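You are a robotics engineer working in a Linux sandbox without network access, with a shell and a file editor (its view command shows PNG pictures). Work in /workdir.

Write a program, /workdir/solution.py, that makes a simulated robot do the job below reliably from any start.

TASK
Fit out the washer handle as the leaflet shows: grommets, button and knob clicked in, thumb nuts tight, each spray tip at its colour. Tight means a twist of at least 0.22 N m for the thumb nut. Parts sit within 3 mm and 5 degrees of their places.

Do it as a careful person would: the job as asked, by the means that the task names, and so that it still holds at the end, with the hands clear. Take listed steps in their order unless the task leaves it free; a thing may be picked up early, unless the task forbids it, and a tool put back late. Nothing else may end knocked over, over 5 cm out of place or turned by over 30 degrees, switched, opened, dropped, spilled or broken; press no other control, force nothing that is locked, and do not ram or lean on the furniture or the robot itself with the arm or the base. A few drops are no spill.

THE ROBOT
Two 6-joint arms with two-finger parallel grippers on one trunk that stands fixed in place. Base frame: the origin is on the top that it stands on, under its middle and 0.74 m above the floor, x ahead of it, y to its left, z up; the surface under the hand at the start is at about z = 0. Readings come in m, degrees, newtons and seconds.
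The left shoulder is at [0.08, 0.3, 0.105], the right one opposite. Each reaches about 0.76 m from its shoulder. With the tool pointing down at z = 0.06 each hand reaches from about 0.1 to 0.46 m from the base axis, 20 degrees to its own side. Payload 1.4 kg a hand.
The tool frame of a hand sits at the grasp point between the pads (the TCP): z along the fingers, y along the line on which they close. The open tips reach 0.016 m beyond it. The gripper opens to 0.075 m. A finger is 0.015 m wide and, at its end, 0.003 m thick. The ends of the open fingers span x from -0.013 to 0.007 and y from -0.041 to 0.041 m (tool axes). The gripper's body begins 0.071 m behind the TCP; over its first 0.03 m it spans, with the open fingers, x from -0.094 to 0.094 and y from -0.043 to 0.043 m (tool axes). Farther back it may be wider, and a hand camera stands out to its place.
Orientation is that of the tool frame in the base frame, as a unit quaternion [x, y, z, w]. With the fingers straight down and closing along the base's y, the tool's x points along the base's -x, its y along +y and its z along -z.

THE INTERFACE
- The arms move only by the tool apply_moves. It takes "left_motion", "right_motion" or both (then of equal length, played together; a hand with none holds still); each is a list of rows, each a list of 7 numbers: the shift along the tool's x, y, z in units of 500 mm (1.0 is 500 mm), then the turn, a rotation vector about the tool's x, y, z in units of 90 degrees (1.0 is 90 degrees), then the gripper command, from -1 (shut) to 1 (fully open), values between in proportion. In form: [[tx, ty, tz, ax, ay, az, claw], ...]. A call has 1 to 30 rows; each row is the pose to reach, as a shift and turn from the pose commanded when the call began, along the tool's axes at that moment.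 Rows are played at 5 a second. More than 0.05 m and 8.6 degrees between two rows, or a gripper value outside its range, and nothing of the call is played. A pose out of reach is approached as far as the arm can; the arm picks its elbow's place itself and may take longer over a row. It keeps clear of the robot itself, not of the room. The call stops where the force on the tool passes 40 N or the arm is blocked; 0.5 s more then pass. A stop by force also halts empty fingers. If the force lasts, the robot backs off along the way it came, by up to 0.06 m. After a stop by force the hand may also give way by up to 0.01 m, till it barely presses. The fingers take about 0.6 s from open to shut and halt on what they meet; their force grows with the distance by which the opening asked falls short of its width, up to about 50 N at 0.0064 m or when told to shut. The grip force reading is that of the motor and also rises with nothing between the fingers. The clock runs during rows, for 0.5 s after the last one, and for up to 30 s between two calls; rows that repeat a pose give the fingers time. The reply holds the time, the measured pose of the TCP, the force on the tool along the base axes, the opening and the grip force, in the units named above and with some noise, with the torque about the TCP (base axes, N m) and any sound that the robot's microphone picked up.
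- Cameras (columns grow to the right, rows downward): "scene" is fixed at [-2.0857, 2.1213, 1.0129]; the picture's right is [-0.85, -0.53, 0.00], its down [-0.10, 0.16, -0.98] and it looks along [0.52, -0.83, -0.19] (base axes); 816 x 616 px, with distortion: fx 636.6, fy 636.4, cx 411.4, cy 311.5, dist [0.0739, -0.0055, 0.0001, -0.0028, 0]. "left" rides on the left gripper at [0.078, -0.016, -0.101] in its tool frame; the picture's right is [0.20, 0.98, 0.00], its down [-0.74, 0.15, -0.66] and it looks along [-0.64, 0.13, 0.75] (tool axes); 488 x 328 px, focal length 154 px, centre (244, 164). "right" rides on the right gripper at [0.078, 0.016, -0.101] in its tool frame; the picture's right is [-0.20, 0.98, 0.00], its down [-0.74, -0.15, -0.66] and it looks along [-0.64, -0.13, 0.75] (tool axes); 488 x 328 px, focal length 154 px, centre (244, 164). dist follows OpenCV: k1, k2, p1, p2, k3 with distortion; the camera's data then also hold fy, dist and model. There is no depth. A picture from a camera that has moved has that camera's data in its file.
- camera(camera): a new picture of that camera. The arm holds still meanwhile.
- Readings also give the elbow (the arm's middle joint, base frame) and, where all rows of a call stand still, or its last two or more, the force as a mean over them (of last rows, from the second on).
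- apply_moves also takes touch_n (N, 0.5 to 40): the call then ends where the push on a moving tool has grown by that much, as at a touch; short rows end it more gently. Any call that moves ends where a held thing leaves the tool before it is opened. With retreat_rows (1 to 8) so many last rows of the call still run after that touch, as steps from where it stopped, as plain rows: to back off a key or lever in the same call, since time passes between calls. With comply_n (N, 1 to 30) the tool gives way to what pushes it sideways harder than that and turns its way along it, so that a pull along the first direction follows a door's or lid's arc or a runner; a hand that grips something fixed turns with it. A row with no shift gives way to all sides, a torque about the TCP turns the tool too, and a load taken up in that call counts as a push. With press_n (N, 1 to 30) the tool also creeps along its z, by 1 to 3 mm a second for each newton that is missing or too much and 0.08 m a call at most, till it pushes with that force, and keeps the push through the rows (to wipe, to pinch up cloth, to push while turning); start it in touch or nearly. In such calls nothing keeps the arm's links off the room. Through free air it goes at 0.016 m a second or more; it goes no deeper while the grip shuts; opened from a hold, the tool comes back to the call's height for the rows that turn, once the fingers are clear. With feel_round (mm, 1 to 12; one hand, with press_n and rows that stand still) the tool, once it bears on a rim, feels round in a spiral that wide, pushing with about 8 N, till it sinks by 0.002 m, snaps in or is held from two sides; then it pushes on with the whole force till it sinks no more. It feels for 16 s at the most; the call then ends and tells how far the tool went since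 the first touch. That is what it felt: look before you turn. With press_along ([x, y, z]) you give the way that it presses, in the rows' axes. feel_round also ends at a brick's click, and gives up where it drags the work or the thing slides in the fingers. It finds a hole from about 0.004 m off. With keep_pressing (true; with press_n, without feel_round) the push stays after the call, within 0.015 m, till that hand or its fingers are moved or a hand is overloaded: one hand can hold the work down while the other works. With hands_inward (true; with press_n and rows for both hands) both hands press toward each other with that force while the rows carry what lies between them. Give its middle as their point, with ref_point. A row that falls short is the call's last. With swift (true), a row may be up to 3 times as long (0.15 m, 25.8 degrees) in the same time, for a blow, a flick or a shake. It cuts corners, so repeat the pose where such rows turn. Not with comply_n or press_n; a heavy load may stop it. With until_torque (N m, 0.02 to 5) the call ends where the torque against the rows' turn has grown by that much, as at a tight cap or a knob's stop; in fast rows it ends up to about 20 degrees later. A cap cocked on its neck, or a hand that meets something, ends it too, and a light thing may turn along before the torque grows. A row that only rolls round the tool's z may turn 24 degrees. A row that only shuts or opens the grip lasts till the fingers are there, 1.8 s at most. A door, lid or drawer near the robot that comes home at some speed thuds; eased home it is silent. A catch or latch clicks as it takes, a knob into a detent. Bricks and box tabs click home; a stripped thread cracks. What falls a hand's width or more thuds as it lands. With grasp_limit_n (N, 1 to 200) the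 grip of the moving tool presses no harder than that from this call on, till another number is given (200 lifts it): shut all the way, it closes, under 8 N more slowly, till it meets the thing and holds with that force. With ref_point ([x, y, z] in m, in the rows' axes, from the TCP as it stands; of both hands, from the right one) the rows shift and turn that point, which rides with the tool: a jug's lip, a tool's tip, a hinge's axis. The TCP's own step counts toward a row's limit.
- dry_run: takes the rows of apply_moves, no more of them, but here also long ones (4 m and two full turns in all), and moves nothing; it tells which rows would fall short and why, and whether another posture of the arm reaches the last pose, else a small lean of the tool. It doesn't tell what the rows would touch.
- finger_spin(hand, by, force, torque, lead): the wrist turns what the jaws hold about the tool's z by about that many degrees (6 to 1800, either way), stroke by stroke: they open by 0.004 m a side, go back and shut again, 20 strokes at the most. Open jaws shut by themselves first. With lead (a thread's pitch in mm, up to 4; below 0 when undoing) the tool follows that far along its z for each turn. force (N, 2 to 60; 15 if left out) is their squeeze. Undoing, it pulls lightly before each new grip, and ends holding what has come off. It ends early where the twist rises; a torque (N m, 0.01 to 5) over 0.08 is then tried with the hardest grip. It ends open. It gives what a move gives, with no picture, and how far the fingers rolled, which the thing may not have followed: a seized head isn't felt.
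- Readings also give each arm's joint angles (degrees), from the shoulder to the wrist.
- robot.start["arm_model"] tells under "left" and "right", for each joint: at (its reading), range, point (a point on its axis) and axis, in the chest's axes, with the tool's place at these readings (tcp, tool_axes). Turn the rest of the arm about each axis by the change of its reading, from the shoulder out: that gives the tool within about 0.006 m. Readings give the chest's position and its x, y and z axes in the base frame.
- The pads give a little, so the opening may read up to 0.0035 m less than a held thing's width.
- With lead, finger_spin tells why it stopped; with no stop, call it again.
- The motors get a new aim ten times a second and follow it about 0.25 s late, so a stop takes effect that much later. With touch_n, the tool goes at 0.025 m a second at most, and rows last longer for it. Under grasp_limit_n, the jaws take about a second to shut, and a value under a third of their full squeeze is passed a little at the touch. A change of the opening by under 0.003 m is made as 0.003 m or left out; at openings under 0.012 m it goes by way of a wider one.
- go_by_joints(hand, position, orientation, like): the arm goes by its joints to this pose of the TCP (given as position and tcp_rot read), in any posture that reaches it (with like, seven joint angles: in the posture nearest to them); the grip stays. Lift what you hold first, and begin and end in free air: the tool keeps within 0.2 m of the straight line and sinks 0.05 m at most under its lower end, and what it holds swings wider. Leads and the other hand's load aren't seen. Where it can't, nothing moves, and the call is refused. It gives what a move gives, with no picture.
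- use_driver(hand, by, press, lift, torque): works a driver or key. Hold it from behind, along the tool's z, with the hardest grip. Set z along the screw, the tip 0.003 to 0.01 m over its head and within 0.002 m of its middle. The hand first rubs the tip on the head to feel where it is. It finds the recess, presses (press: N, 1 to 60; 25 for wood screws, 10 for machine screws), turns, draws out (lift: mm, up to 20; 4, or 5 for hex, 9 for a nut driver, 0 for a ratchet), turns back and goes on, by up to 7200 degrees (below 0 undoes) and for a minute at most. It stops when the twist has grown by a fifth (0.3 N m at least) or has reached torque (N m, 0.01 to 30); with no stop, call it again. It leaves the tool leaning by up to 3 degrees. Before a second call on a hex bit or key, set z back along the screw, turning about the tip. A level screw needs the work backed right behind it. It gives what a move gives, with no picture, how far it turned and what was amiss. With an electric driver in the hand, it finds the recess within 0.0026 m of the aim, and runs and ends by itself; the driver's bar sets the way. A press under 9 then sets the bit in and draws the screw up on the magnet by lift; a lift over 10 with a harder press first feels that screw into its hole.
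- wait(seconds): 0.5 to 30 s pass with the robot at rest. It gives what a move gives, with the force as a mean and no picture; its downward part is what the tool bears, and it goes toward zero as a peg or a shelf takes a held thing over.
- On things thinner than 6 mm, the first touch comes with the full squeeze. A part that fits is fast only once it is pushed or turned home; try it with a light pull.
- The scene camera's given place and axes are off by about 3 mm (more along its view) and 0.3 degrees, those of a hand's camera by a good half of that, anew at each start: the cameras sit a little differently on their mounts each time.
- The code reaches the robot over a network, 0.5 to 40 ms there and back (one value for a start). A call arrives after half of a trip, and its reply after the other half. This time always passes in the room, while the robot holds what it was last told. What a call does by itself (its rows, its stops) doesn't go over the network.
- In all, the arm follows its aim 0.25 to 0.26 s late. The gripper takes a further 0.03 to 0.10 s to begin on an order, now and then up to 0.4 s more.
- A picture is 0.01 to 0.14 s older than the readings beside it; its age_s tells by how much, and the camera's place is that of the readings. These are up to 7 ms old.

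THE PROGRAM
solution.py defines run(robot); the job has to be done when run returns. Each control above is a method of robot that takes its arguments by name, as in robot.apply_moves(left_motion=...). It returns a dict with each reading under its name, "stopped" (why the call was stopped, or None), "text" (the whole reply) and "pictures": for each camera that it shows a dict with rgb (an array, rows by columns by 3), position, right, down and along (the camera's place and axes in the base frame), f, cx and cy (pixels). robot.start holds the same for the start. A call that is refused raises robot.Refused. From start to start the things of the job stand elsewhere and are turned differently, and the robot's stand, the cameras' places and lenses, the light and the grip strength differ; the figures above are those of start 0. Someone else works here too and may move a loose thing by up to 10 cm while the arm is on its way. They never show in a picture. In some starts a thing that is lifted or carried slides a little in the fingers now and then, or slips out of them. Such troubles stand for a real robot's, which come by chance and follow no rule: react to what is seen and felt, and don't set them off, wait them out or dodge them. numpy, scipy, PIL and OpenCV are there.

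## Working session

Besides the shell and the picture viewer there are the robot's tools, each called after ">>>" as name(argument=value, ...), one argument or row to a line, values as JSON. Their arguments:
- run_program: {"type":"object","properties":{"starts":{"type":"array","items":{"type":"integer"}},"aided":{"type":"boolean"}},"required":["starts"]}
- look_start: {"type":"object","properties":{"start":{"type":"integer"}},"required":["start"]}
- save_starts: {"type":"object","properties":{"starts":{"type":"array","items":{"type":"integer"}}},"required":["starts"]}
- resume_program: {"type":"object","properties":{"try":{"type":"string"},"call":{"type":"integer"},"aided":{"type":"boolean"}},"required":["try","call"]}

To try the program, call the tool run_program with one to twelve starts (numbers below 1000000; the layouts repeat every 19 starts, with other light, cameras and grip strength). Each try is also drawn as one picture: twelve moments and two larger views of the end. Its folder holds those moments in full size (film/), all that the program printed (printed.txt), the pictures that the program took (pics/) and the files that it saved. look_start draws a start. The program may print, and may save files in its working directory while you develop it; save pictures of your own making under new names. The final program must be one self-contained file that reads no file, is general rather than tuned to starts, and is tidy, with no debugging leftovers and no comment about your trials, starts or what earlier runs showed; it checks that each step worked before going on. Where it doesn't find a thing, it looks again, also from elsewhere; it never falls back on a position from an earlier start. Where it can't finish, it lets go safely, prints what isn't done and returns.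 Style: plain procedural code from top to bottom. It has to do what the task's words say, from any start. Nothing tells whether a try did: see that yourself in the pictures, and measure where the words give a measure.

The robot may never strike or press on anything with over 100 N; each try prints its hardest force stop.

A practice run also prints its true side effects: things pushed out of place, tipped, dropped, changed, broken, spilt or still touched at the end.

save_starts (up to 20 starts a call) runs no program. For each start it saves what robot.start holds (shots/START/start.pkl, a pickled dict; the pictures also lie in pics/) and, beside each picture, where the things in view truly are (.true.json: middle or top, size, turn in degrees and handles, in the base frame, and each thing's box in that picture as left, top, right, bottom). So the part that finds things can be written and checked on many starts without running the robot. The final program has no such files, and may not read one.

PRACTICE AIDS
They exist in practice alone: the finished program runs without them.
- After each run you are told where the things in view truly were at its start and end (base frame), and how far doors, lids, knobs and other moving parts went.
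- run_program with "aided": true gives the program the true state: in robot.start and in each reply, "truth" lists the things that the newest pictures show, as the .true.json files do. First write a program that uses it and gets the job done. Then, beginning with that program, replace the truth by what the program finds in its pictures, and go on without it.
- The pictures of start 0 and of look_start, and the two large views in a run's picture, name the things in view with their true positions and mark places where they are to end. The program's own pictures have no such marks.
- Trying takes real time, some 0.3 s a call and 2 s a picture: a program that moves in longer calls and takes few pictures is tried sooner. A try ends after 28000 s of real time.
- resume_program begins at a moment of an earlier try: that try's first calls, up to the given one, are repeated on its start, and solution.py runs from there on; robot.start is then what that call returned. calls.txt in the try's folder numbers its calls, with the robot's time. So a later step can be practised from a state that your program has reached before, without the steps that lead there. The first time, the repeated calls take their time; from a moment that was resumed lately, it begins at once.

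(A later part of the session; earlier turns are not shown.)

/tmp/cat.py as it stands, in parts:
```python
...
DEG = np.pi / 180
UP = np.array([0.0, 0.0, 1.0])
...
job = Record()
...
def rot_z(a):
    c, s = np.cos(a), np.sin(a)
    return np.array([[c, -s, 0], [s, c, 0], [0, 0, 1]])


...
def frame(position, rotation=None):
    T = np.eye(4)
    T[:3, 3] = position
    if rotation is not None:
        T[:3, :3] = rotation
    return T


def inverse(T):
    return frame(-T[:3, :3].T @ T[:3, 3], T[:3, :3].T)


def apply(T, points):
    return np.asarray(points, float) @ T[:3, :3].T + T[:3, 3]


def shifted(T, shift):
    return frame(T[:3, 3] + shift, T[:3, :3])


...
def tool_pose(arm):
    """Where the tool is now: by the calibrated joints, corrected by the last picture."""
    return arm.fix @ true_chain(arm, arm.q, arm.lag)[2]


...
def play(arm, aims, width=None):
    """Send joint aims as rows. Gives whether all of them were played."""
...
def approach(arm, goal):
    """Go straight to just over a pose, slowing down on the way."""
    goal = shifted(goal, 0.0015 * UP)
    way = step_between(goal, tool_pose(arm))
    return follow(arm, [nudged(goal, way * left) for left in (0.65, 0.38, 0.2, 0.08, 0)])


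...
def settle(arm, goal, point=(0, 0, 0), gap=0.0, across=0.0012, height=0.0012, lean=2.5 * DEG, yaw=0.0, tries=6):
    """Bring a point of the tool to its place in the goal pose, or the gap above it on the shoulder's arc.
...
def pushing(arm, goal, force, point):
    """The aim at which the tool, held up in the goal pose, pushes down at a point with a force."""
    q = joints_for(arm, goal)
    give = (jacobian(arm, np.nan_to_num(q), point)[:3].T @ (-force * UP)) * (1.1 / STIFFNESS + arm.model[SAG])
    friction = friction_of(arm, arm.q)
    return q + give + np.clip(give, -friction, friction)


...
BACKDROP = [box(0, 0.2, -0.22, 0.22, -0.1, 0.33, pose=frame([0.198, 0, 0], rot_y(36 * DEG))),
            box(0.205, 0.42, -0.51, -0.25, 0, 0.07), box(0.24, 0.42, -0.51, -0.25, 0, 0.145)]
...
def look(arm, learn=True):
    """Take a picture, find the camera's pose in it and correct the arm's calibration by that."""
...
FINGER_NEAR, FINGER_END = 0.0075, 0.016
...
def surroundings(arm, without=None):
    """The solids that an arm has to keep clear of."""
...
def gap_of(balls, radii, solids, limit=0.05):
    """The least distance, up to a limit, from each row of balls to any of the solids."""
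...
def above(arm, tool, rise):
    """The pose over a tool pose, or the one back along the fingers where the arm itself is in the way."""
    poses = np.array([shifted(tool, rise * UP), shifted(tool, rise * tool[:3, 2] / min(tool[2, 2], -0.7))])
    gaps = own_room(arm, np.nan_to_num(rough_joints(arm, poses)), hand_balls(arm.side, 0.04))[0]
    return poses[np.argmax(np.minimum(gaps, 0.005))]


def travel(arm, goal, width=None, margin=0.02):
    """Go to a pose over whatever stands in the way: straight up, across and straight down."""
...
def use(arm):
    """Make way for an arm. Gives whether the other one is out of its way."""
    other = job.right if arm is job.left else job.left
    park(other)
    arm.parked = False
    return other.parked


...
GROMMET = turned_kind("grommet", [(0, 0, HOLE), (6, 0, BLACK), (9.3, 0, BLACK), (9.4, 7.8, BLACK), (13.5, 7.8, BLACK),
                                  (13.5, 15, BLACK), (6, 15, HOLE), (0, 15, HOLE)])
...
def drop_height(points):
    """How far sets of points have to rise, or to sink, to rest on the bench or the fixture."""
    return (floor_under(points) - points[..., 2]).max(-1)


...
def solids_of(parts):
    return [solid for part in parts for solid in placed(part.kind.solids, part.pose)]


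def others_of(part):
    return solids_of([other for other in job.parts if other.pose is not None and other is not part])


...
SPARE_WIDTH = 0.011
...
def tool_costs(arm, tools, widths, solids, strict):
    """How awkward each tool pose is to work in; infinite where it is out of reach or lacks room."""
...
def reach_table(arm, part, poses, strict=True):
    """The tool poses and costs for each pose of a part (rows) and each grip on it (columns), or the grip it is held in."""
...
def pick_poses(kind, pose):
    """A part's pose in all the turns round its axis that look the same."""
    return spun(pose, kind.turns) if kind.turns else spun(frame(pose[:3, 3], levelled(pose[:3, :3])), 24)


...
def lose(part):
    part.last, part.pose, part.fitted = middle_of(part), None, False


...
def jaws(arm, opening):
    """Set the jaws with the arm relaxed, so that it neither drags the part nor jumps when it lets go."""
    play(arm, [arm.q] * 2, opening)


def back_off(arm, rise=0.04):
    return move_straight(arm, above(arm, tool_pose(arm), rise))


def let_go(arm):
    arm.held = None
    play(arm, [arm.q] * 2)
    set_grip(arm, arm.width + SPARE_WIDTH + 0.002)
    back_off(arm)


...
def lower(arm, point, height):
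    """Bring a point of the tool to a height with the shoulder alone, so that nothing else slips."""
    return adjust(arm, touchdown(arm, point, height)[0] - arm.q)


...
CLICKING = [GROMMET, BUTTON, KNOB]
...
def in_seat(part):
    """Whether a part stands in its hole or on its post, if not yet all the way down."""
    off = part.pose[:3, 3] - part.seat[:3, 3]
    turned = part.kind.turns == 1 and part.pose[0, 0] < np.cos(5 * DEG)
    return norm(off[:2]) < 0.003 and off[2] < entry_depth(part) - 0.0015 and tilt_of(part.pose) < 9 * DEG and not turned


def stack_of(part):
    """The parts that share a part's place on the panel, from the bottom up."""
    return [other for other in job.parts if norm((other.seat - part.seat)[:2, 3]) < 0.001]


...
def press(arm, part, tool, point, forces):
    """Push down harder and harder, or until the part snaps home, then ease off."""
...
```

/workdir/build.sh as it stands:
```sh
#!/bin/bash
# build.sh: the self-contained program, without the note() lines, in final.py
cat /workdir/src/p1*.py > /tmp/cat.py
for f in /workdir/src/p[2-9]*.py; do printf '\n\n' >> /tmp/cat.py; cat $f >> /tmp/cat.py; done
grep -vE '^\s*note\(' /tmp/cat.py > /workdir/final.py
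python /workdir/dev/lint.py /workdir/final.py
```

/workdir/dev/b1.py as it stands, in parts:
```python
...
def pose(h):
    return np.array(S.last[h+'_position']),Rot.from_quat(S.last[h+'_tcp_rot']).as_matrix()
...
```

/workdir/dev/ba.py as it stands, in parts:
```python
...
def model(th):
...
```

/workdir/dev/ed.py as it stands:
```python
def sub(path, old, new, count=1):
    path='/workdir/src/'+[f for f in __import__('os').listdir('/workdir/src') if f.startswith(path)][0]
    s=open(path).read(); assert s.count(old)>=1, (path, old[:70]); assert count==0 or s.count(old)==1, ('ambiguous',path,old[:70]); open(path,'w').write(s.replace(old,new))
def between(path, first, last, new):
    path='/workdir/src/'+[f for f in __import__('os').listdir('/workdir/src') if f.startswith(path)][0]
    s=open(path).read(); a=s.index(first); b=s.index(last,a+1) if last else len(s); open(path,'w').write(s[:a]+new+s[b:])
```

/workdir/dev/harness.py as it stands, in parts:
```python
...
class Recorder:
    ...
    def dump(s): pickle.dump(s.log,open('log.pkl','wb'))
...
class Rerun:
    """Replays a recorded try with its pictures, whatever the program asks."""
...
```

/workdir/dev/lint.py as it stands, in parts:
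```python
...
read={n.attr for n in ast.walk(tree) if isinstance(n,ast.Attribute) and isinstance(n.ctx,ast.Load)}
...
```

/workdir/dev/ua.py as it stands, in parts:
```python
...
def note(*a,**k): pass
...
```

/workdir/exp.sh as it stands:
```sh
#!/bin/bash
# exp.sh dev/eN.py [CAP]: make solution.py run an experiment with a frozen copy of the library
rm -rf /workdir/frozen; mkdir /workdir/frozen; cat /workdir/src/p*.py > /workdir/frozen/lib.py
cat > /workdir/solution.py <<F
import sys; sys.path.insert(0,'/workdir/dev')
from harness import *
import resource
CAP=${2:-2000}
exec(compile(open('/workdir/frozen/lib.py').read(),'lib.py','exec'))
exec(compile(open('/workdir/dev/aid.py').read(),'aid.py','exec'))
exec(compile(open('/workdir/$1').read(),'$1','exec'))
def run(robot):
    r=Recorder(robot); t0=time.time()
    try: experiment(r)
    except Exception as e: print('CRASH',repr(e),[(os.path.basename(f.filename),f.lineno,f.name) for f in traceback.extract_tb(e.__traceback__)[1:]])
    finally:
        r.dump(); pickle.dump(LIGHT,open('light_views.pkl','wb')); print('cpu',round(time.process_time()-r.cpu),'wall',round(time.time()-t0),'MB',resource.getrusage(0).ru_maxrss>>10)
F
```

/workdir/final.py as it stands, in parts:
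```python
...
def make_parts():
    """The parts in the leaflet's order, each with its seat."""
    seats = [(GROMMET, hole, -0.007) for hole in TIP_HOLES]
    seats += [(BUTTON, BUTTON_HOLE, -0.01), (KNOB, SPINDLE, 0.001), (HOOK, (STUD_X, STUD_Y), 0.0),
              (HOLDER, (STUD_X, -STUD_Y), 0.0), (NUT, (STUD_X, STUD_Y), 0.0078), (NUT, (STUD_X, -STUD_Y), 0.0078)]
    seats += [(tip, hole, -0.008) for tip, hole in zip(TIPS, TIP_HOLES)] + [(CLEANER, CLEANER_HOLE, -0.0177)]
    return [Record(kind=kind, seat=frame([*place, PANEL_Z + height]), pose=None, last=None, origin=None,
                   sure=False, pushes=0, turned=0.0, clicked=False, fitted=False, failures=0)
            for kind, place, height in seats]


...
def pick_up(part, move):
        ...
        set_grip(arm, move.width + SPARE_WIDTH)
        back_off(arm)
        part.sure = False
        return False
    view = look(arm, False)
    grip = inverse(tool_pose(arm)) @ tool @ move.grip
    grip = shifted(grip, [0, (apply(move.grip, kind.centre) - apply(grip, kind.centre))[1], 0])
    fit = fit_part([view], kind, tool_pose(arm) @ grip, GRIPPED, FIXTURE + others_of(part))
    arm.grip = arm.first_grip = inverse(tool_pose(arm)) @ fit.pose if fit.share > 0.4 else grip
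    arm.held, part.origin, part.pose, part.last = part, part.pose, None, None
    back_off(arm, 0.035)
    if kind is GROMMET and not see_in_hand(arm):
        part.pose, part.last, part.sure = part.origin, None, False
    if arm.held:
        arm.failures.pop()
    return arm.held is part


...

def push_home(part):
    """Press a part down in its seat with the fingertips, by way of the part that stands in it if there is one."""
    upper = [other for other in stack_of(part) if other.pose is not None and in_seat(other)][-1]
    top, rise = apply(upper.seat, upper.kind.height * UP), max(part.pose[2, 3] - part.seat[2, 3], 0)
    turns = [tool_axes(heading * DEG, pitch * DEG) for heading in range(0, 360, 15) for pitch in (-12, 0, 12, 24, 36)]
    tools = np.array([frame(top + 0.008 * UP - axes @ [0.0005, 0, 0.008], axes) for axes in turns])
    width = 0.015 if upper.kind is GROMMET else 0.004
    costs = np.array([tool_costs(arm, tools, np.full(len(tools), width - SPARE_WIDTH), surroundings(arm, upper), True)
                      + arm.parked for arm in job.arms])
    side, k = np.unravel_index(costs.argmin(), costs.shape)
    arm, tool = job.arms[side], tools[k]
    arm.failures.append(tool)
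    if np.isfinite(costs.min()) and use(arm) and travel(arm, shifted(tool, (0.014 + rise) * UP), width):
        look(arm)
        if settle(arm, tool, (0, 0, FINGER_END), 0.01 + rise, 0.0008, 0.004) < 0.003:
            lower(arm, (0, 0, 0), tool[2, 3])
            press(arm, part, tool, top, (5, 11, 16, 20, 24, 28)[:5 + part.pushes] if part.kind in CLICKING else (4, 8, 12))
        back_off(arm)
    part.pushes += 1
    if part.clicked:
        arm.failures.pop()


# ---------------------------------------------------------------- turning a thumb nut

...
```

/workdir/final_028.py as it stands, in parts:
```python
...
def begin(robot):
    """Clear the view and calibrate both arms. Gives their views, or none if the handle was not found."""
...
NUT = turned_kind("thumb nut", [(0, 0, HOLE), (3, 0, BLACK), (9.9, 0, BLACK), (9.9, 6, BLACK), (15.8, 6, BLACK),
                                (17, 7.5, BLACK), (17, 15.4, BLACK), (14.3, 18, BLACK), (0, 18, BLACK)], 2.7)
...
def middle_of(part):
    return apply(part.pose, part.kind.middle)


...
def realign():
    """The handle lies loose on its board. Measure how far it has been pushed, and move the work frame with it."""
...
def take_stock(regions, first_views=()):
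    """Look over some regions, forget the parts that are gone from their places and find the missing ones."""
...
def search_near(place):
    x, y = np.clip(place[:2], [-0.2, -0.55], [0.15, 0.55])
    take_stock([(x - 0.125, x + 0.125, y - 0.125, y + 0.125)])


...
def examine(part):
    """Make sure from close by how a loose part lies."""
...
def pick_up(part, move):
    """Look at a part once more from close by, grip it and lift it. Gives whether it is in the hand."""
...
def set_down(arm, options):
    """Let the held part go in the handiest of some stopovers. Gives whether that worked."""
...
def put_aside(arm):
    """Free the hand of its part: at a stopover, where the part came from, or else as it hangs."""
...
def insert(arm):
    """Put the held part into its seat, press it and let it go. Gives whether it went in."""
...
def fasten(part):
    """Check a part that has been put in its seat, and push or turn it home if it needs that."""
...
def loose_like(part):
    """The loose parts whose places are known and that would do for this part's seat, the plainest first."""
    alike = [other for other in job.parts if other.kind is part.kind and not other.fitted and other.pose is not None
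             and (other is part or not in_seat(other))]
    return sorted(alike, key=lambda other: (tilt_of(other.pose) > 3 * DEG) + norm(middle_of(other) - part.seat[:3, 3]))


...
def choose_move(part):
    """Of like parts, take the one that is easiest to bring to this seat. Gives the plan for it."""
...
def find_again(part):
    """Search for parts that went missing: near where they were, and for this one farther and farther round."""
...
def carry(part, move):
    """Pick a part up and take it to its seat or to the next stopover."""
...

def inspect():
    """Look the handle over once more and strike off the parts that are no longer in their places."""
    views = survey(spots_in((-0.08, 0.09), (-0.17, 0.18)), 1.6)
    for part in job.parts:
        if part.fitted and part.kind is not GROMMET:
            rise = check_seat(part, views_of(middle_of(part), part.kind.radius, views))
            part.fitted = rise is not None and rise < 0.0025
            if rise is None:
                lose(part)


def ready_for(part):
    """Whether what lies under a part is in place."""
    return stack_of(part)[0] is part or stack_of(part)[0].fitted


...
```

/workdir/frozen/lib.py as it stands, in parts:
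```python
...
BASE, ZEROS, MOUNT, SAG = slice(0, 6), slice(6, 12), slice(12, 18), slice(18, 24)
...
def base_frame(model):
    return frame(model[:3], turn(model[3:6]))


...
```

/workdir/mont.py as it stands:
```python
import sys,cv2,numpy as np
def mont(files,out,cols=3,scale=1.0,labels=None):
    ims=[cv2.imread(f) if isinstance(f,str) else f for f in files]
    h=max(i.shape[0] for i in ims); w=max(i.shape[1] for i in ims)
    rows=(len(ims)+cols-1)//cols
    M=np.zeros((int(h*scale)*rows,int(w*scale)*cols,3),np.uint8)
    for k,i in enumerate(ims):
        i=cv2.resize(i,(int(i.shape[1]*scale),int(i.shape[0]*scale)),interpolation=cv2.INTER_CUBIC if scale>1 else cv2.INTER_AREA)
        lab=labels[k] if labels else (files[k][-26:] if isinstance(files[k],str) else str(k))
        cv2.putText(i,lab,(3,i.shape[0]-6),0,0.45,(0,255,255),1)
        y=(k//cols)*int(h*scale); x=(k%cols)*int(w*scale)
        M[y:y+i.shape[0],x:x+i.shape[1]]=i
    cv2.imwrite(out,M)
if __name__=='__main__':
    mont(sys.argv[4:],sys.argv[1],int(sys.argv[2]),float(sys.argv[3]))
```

```bash
cd /workdir/dev; python - <<'E'
from ed import *
between('p7','def push_home(part):','# ---------------------------------------------------------------- turning a thumb nut','''def fingertips_on(part, top, width, way=(0, 0, 0)):
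    """The arm and the tool pose that suit best to stand the fingertips on a part's top and follow it along a way."""
    angles = np.array(list(itertools.product(range(0, 360, 15), range(-24, 37, 12), (0, -24, 24)))) * DEG
    tools = np.array([[frame(place + 0.008 * UP - axes @ [0.0005, 0, 0.008], axes) for place in (top, top + way)]
                      for axes in itertools.starmap(tool_axes, angles)]).reshape(-1, 4, 4)
    costs = np.array([tool_costs(arm, tools, np.full(len(tools), width - SPARE_WIDTH), surroundings(arm, part), True)
                      + arm.parked for arm in job.arms]).reshape(2, -1, 2).max(2)
    side, k = np.unravel_index(costs.argmin(), costs.shape)
    job.arms[side].failures.append(tools[2 * k])
    return job.arms[side], tools[2 * k] if np.isfinite(costs.min()) else None


def push_home(part):
    """Press a part down in its seat with the fingertips, by way of the part that stands in it if there is one."""
    upper = [other for other in stack_of(part) if other.pose is not None and in_seat(other)][-1]
    top, rise = apply(upper.seat, upper.kind.height * UP), max(part.pose[2, 3] - part.seat[2, 3], 0)
    width = 0.015 if upper.kind is GROMMET else 0.004
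    arm, tool = fingertips_on(upper, top, width)
    if tool is not None and use(arm) and travel(arm, shifted(tool, (0.014 + rise) * UP), width):
        look(arm)
        if settle(arm, tool, (0, 0, FINGER_END), 0.01 + rise, 0.0008, 0.004) < 0.003:
            lower(arm, (0, 0, 0), tool[2, 3])
            note("push")
            press(arm, part, tool, top, (5, 11, 16, 20, 24, 28)[:5 + part.pushes] if part.kind in CLICKING else (4, 8, 12))
        back_off(arm)
    part.pushes += 1
    if part.clicked:
        arm.failures.pop()


def way_out(part):
    """The short way over the bench that takes a part to where it is gripped most easily, or None."""
    skin, best = apply(part.pose, part.kind.skin), (np.inf, None)
    for way in [rot_z(heading * DEG) @ [0.035, 0, 0] for heading in range(0, 360, 30)]:
        swept = skin + np.array([0.4, 0.7, 1])[:, None, None] * way
        if drop_height(swept).max() < 0.002 and gap_of(swept, np.zeros(1), others_of(part) + BACKDROP).min() > 0.002:
            poses = pick_poses(part.kind, shifted(part.pose, way))
            cost = min(reach_table(arm, part, poses)[1].min() for arm in job.arms)
            best = min(best, (cost, way), key=lambda pair: pair[0])
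    return best[1]


def draw_out(part):
    """Drag a part that the fingers can't get round into the open. Gives whether there was a way to try that."""
    plumb = apply(part.pose, part.kind.centre) + np.arange(0.05, -0.01, -0.001)[:, None] * UP
    top, way = plumb[gap_of(plumb[:, None], np.zeros(1), solids_of([part]), 0.03).clip(0).argmin()], way_out(part)
    if way is None:
        return False
    arm, tool = fingertips_on(part, top, 0.004, way)
    if tool is None or not use(arm) or not travel(arm, above(arm, tool, 0.03), 0.004):
        return False
    look(arm)
    note("draw", arm.name, part.kind.name, top * 1e3, way * 1e3, tool[2, :3] * 10)
    if approach(arm, tool):
        shifts = np.r_[0, np.linspace(0, 1, 8), 1][:, None] * way - 0.002 * UP
        play(arm, [pushing(arm, shifted(tool, shift), 4, top + shift) for shift in shifts])
    back_off(arm)
    lose(part)
    return True


''')
sub('p7','''    arm.grip = arm.first_grip = inverse(tool_pose(arm)) @ fit.pose if fit.share > 0.4 else grip
''','''    if kind.turns == 1 and fit.share < 0.4 and part.regrips < 2:
        # A bracket has turned in the closing jaws.
        part.regrips, part.sure = part.regrips + 1, False
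        let_go(arm)
        return False
    arm.grip = arm.first_grip = inverse(tool_pose(arm)) @ fit.pose if fit.share > 0.4 else grip
''')
sub('p6','''sure=False, pushes=0, turned=0.0,''','''sure=False, pushes=0, regrips=0, turned=0.0,''')
E
sed -n '/^def carry/,/^def inspect/p' ../src/p8_run.py | head -5
```

```text
def carry(part, move):
    """Pick a part up and take it to its seat or to the next stopover."""
    arm = move.arm
    if pick_up(part, move):
        part.pushes, part.turned, part.clicked = 0, 0.0, False
```

```bash
cd /workdir/dev; python - <<'E'
from ed import *
between('p8','def carry(part, move):','def inspect():','''def carry(part, move):
    """Pick a part up and take it to its seat or to the next stopover. Gives whether it came into the hand."""
    if not pick_up(part, move):
        return False
    part.pushes, part.turned, part.clicked = 0, 0.0, False
    if not (set_down(move.arm, move.stopovers) if move.stopovers else insert(move.arm)):
        put_aside(move.arm)
    return True


def out_of_time():
    return job.reply["clock"] > 6000


def bring_home(part):
    """Fit one part, whatever has become of it."""
    stuck, balked = 0, 0
    for _ in range(26):
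        note(end=True)
        if job.shaken:
            realign()
        if part.fitted or out_of_time() or not find_again(part):
            return
        seated = part.pose is not None and in_seat(part)
        if seated and stuck < (1 if part.kind.turns == 1 else 4):
            fasten(part)
            stuck += 1
            continue
        if not ready_for(part) or seated and part.kind is NUT:
            return
        move = choose_move(part)
        loose = part if move else loose_like(part)[0]
        note(*["NO PLAN", part.kind.name] * (move is None))
        if not loose.sure:
            examine(loose)
        elif move and balked < 4:
            stuck, balked = 0, 0 if carry(part, move) else balked + 1
        elif not balked:
            search_near(middle_of(loose))
            balked = 1
        elif not in_seat(loose) and draw_out(loose) or move:
            balked = 0
        else:
            return


''')
E
cat > e21.py <<'E'
# from the end of a try: only the hook's nut is missing
def experiment(robot):
    views=begin(robot)
    for k,p in enumerate(job.parts):
        if k!=9: p.pose=p.seat; p.fitted=True; p.clicked=p.kind in CLICKING
    take_stock([(-0.25,0.0,0.08,0.33)],views)
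    p=job.parts[9]; print(middle_of(p) if p.pose is not None else None)
    bring_home(p); note('==',p.fitted,end=True); print(open('notes.txt').read())
E
cd ..; ./build.sh; ./exp.sh dev/e21.py 6000
```

```text
unused globals []
attributes never read set()
2462 lines; longer than 130: []
```

```bash
cd /workdir/dev; cat > e21.py <<'E'
# from the middle of a try: the hook's nut lies at the left foot
def experiment(robot):
    views=begin(robot)
    for k,p in enumerate(job.parts[:9]): p.pose=p.seat; p.fitted=True; p.clicked=p.kind in CLICKING
    take_stock([(-0.25,0.0,0.08,0.28)],views)
    p=job.parts[9]; print(middle_of(p) if p.pose is not None else None)
    bring_home(p); note('==',p.fitted,end=True); print(open('notes.txt').read())
E
cd ..; ./exp.sh dev/e21.py 6000; sed -n 560,575p runs/028_start92/calls.txt | tr '\n' ';'
```

```text
560 725.6 s go_by_joints;561 729.0 s apply_moves;562 729.0 s camera;563 730.8 s apply_moves;564 731.7 s apply_moves;565 735.7 s apply_moves;566 736.6 s apply_moves;567 740.6 s apply_moves;568 742.0 s apply_moves;569 746.1 s apply_moves;570 747.1 s apply_moves;571 751.0 s apply_moves;572 752.0 s apply_moves;573 755.9 s apply_moves;574 756.9 s apply_moves;575 760.8 s apply_moves;
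```

>>> resume_program(
  try="028_start92",
  call=562,
  aided=true,
)

```text
start 92: the program ran to its end; ended at 871 s after 60 calls; force stops 0; side effects: none; picture: runs/029_start92/film.png
truly, at the start (base frame, m): washer handle middle [0.339, 0.09, 0.037], turned -90.0 degrees; spray tip middle [0.316, -0.28, 0.029], turned 70.0 degrees; spray tip middle [0.41, -0.25, 0.033], turned -90.0 degrees; spray tip middle [0.124, -0.25, 0.017], turned 75.0 degrees; spray tip middle [0.36, -0.25, 0.033], turned -90.0 degrees; spray tip middle [0.26, -0.25, 0.033], turned -90.0 degrees; hose hook middle [0.152, 0.487, 0.028], turned 0.0 degrees; gun holder middle [0.383, 0.35, 0.038], turned -90.0 degrees; tip cleaner middle [0.347, -0.215, 0.033], turned -2.0 degrees; grommet middle [0.147, -0.125, 0.008], turned 152.0 degrees; grommet middle [0.278, -0.191, 0.02], turned -149.0 degrees; grommet middle [0.335, -0.17, 0.02], turned -90.0 degrees; grommet middle [0.422, -0.195, 0.02], turned -179.0 degrees; grommet middle [0.473, -0.177, 0.02], turned 138.0 degrees; thumb nut middle [0.29, 0.43, 0.021], turned -90.0 degrees; stop button middle [0.318, 0.495, 0.024], turned 133.0 degrees
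truly, at the end (base frame, m): washer handle middle [0.338, 0.09, 0.037], turned -90.0 degrees; spray tip middle [0.316, -0.28, 0.029], turned 70.0 degrees; spray tip middle [0.41, -0.25, 0.033], turned -90.0 degrees; spray tip middle [0.124, -0.25, 0.017], turned 75.0 degrees; spray tip middle [0.36, -0.25, 0.033], turned -90.0 degrees; spray tip middle [0.26, -0.25, 0.033], turned -90.0 degrees; hose hook middle [0.287, 0.235, 0.074], turned -90.0 degrees; gun holder middle [0.278, -0.055, 0.072], turned -91.0 degrees; tip cleaner middle [0.347, -0.215, 0.033], turned -2.0 degrees; grommet middle [0.375, -0.01, 0.047], turned 162.0 degrees; grommet middle [0.375, 0.14, 0.047], turned -113.0 degrees; grommet middle [0.375, 0.19, 0.047], turned -44.0 degrees; grommet middle [0.375, 0.04, 0.047], turned -163.0 degrees; grommet middle [0.375, 0.09, 0.047], turned -171.0 degrees; thumb nut middle [0.114, 0.261, 0.009], turned 69.0 degrees; thumb nut middle [0.255, -0.055, 0.069], turned -151.0 degrees
[-0.2011  0.1714  0.0094]
#43 v14 stock 14 missing ['thumb nut', 'red spray tip', 'yellow spray tip', 'green spray tip', 'white spray tip', 'blue spray tip', 'tip cleaner']
#48 v16 NO PLAN thumb nut wide examine thumb nut 0.83 [-200.2 169.4 9.7] t0
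#61 v21 NO PLAN thumb nut UNFIT 53 0.35 UNFIT 58 0.33 stock 5 missing ['red spray tip', 'yellow spray tip', 'green spray tip', 'white spray tip', 'blue spray tip', 'tip cleaner']
#61 v21 NO PLAN thumb nut == False

cpu 47 wall 225 MB 177
```

```bash
cd /workdir/dev; cat > rm4.py <<'E'
from harness import *; exec(open('/workdir/frozen/lib.py').read())
def note(*a,**k): pass
_d=draw_out
def draw_out(part):
    skin=apply(part.pose,part.kind.skin)
    for h in range(0,360,30):
        way=rot_z(h*DEG)@[.035,0,0]; swept=skin+np.array([.4,.7,1])[:,None,None]*way
        print(h,drop_height(swept).max().round(4),gap_of(swept,np.zeros(1),others_of(part)+BACKDROP).min().round(4),min(reach_table(a,part,pick_poses(part.kind,shifted(part.pose,way)))[1].min() for a in job.arms))
    way=way_out(part); top=middle_of(part)+.009*UP; print(way,fingertips_on(part,top,.004,way)[1]); print(apply(inverse(base_frame(job.left.model)),top),job.left.model[ZEROS]/DEG)
    pickle.dump((job.left.model,job.right.model,[p.pose for p in job.parts]),open('/tmp/st.pkl','wb')); sys.exit()
exec(open('e21.py').read())
r=Rerun('029_start92'); experiment(r)
E
python rm4.py
```

```text
DIVERGED 8 apply_moves cameraTraceback (most recent call last):
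  File "/workdir/dev/rm4.py", line 12, in <module>
    r=Rerun('029_start92'); experiment(r)
                            ~~~~~~~~~~^^^
  File "<string>", line 3, in experiment
  File "<string>", line 1099, in begin
  File "<string>", line 1066, in find_bearings
  File "<string>", line 742, in find_panel
  File "<string>", line 655, in snapshot
  File "/workdir/dev/harness.py", line 102, in f
    if n!=name: print('DIVERGED',s.i,n,name); raise s.End()
                                              ^^^^^^^^^^^^^
harness.Rerun.End
```

```bash
cd /workdir; ls; cat dev/e21.py
```

```text
__pycache__
build.sh
dev
exp.sh
final.py
final_028.py
frozen
mont.py
pics
runs
shots
show_truth.py
solution.py
src
start0
# from the middle of a try: the hook's nut lies at the left foot
def experiment(robot):
    views=begin(robot)
    for k,p in enumerate(job.parts[:9]): p.pose=p.seat; p.fitted=True; p.clicked=p.kind in CLICKING
    take_stock([(-0.25,0.0,0.08,0.28)],views)
    p=job.parts[9]; print(middle_of(p) if p.pose is not None else None)
    bring_home(p); note('==',p.fitted,end=True); print(open('notes.txt').read())
```

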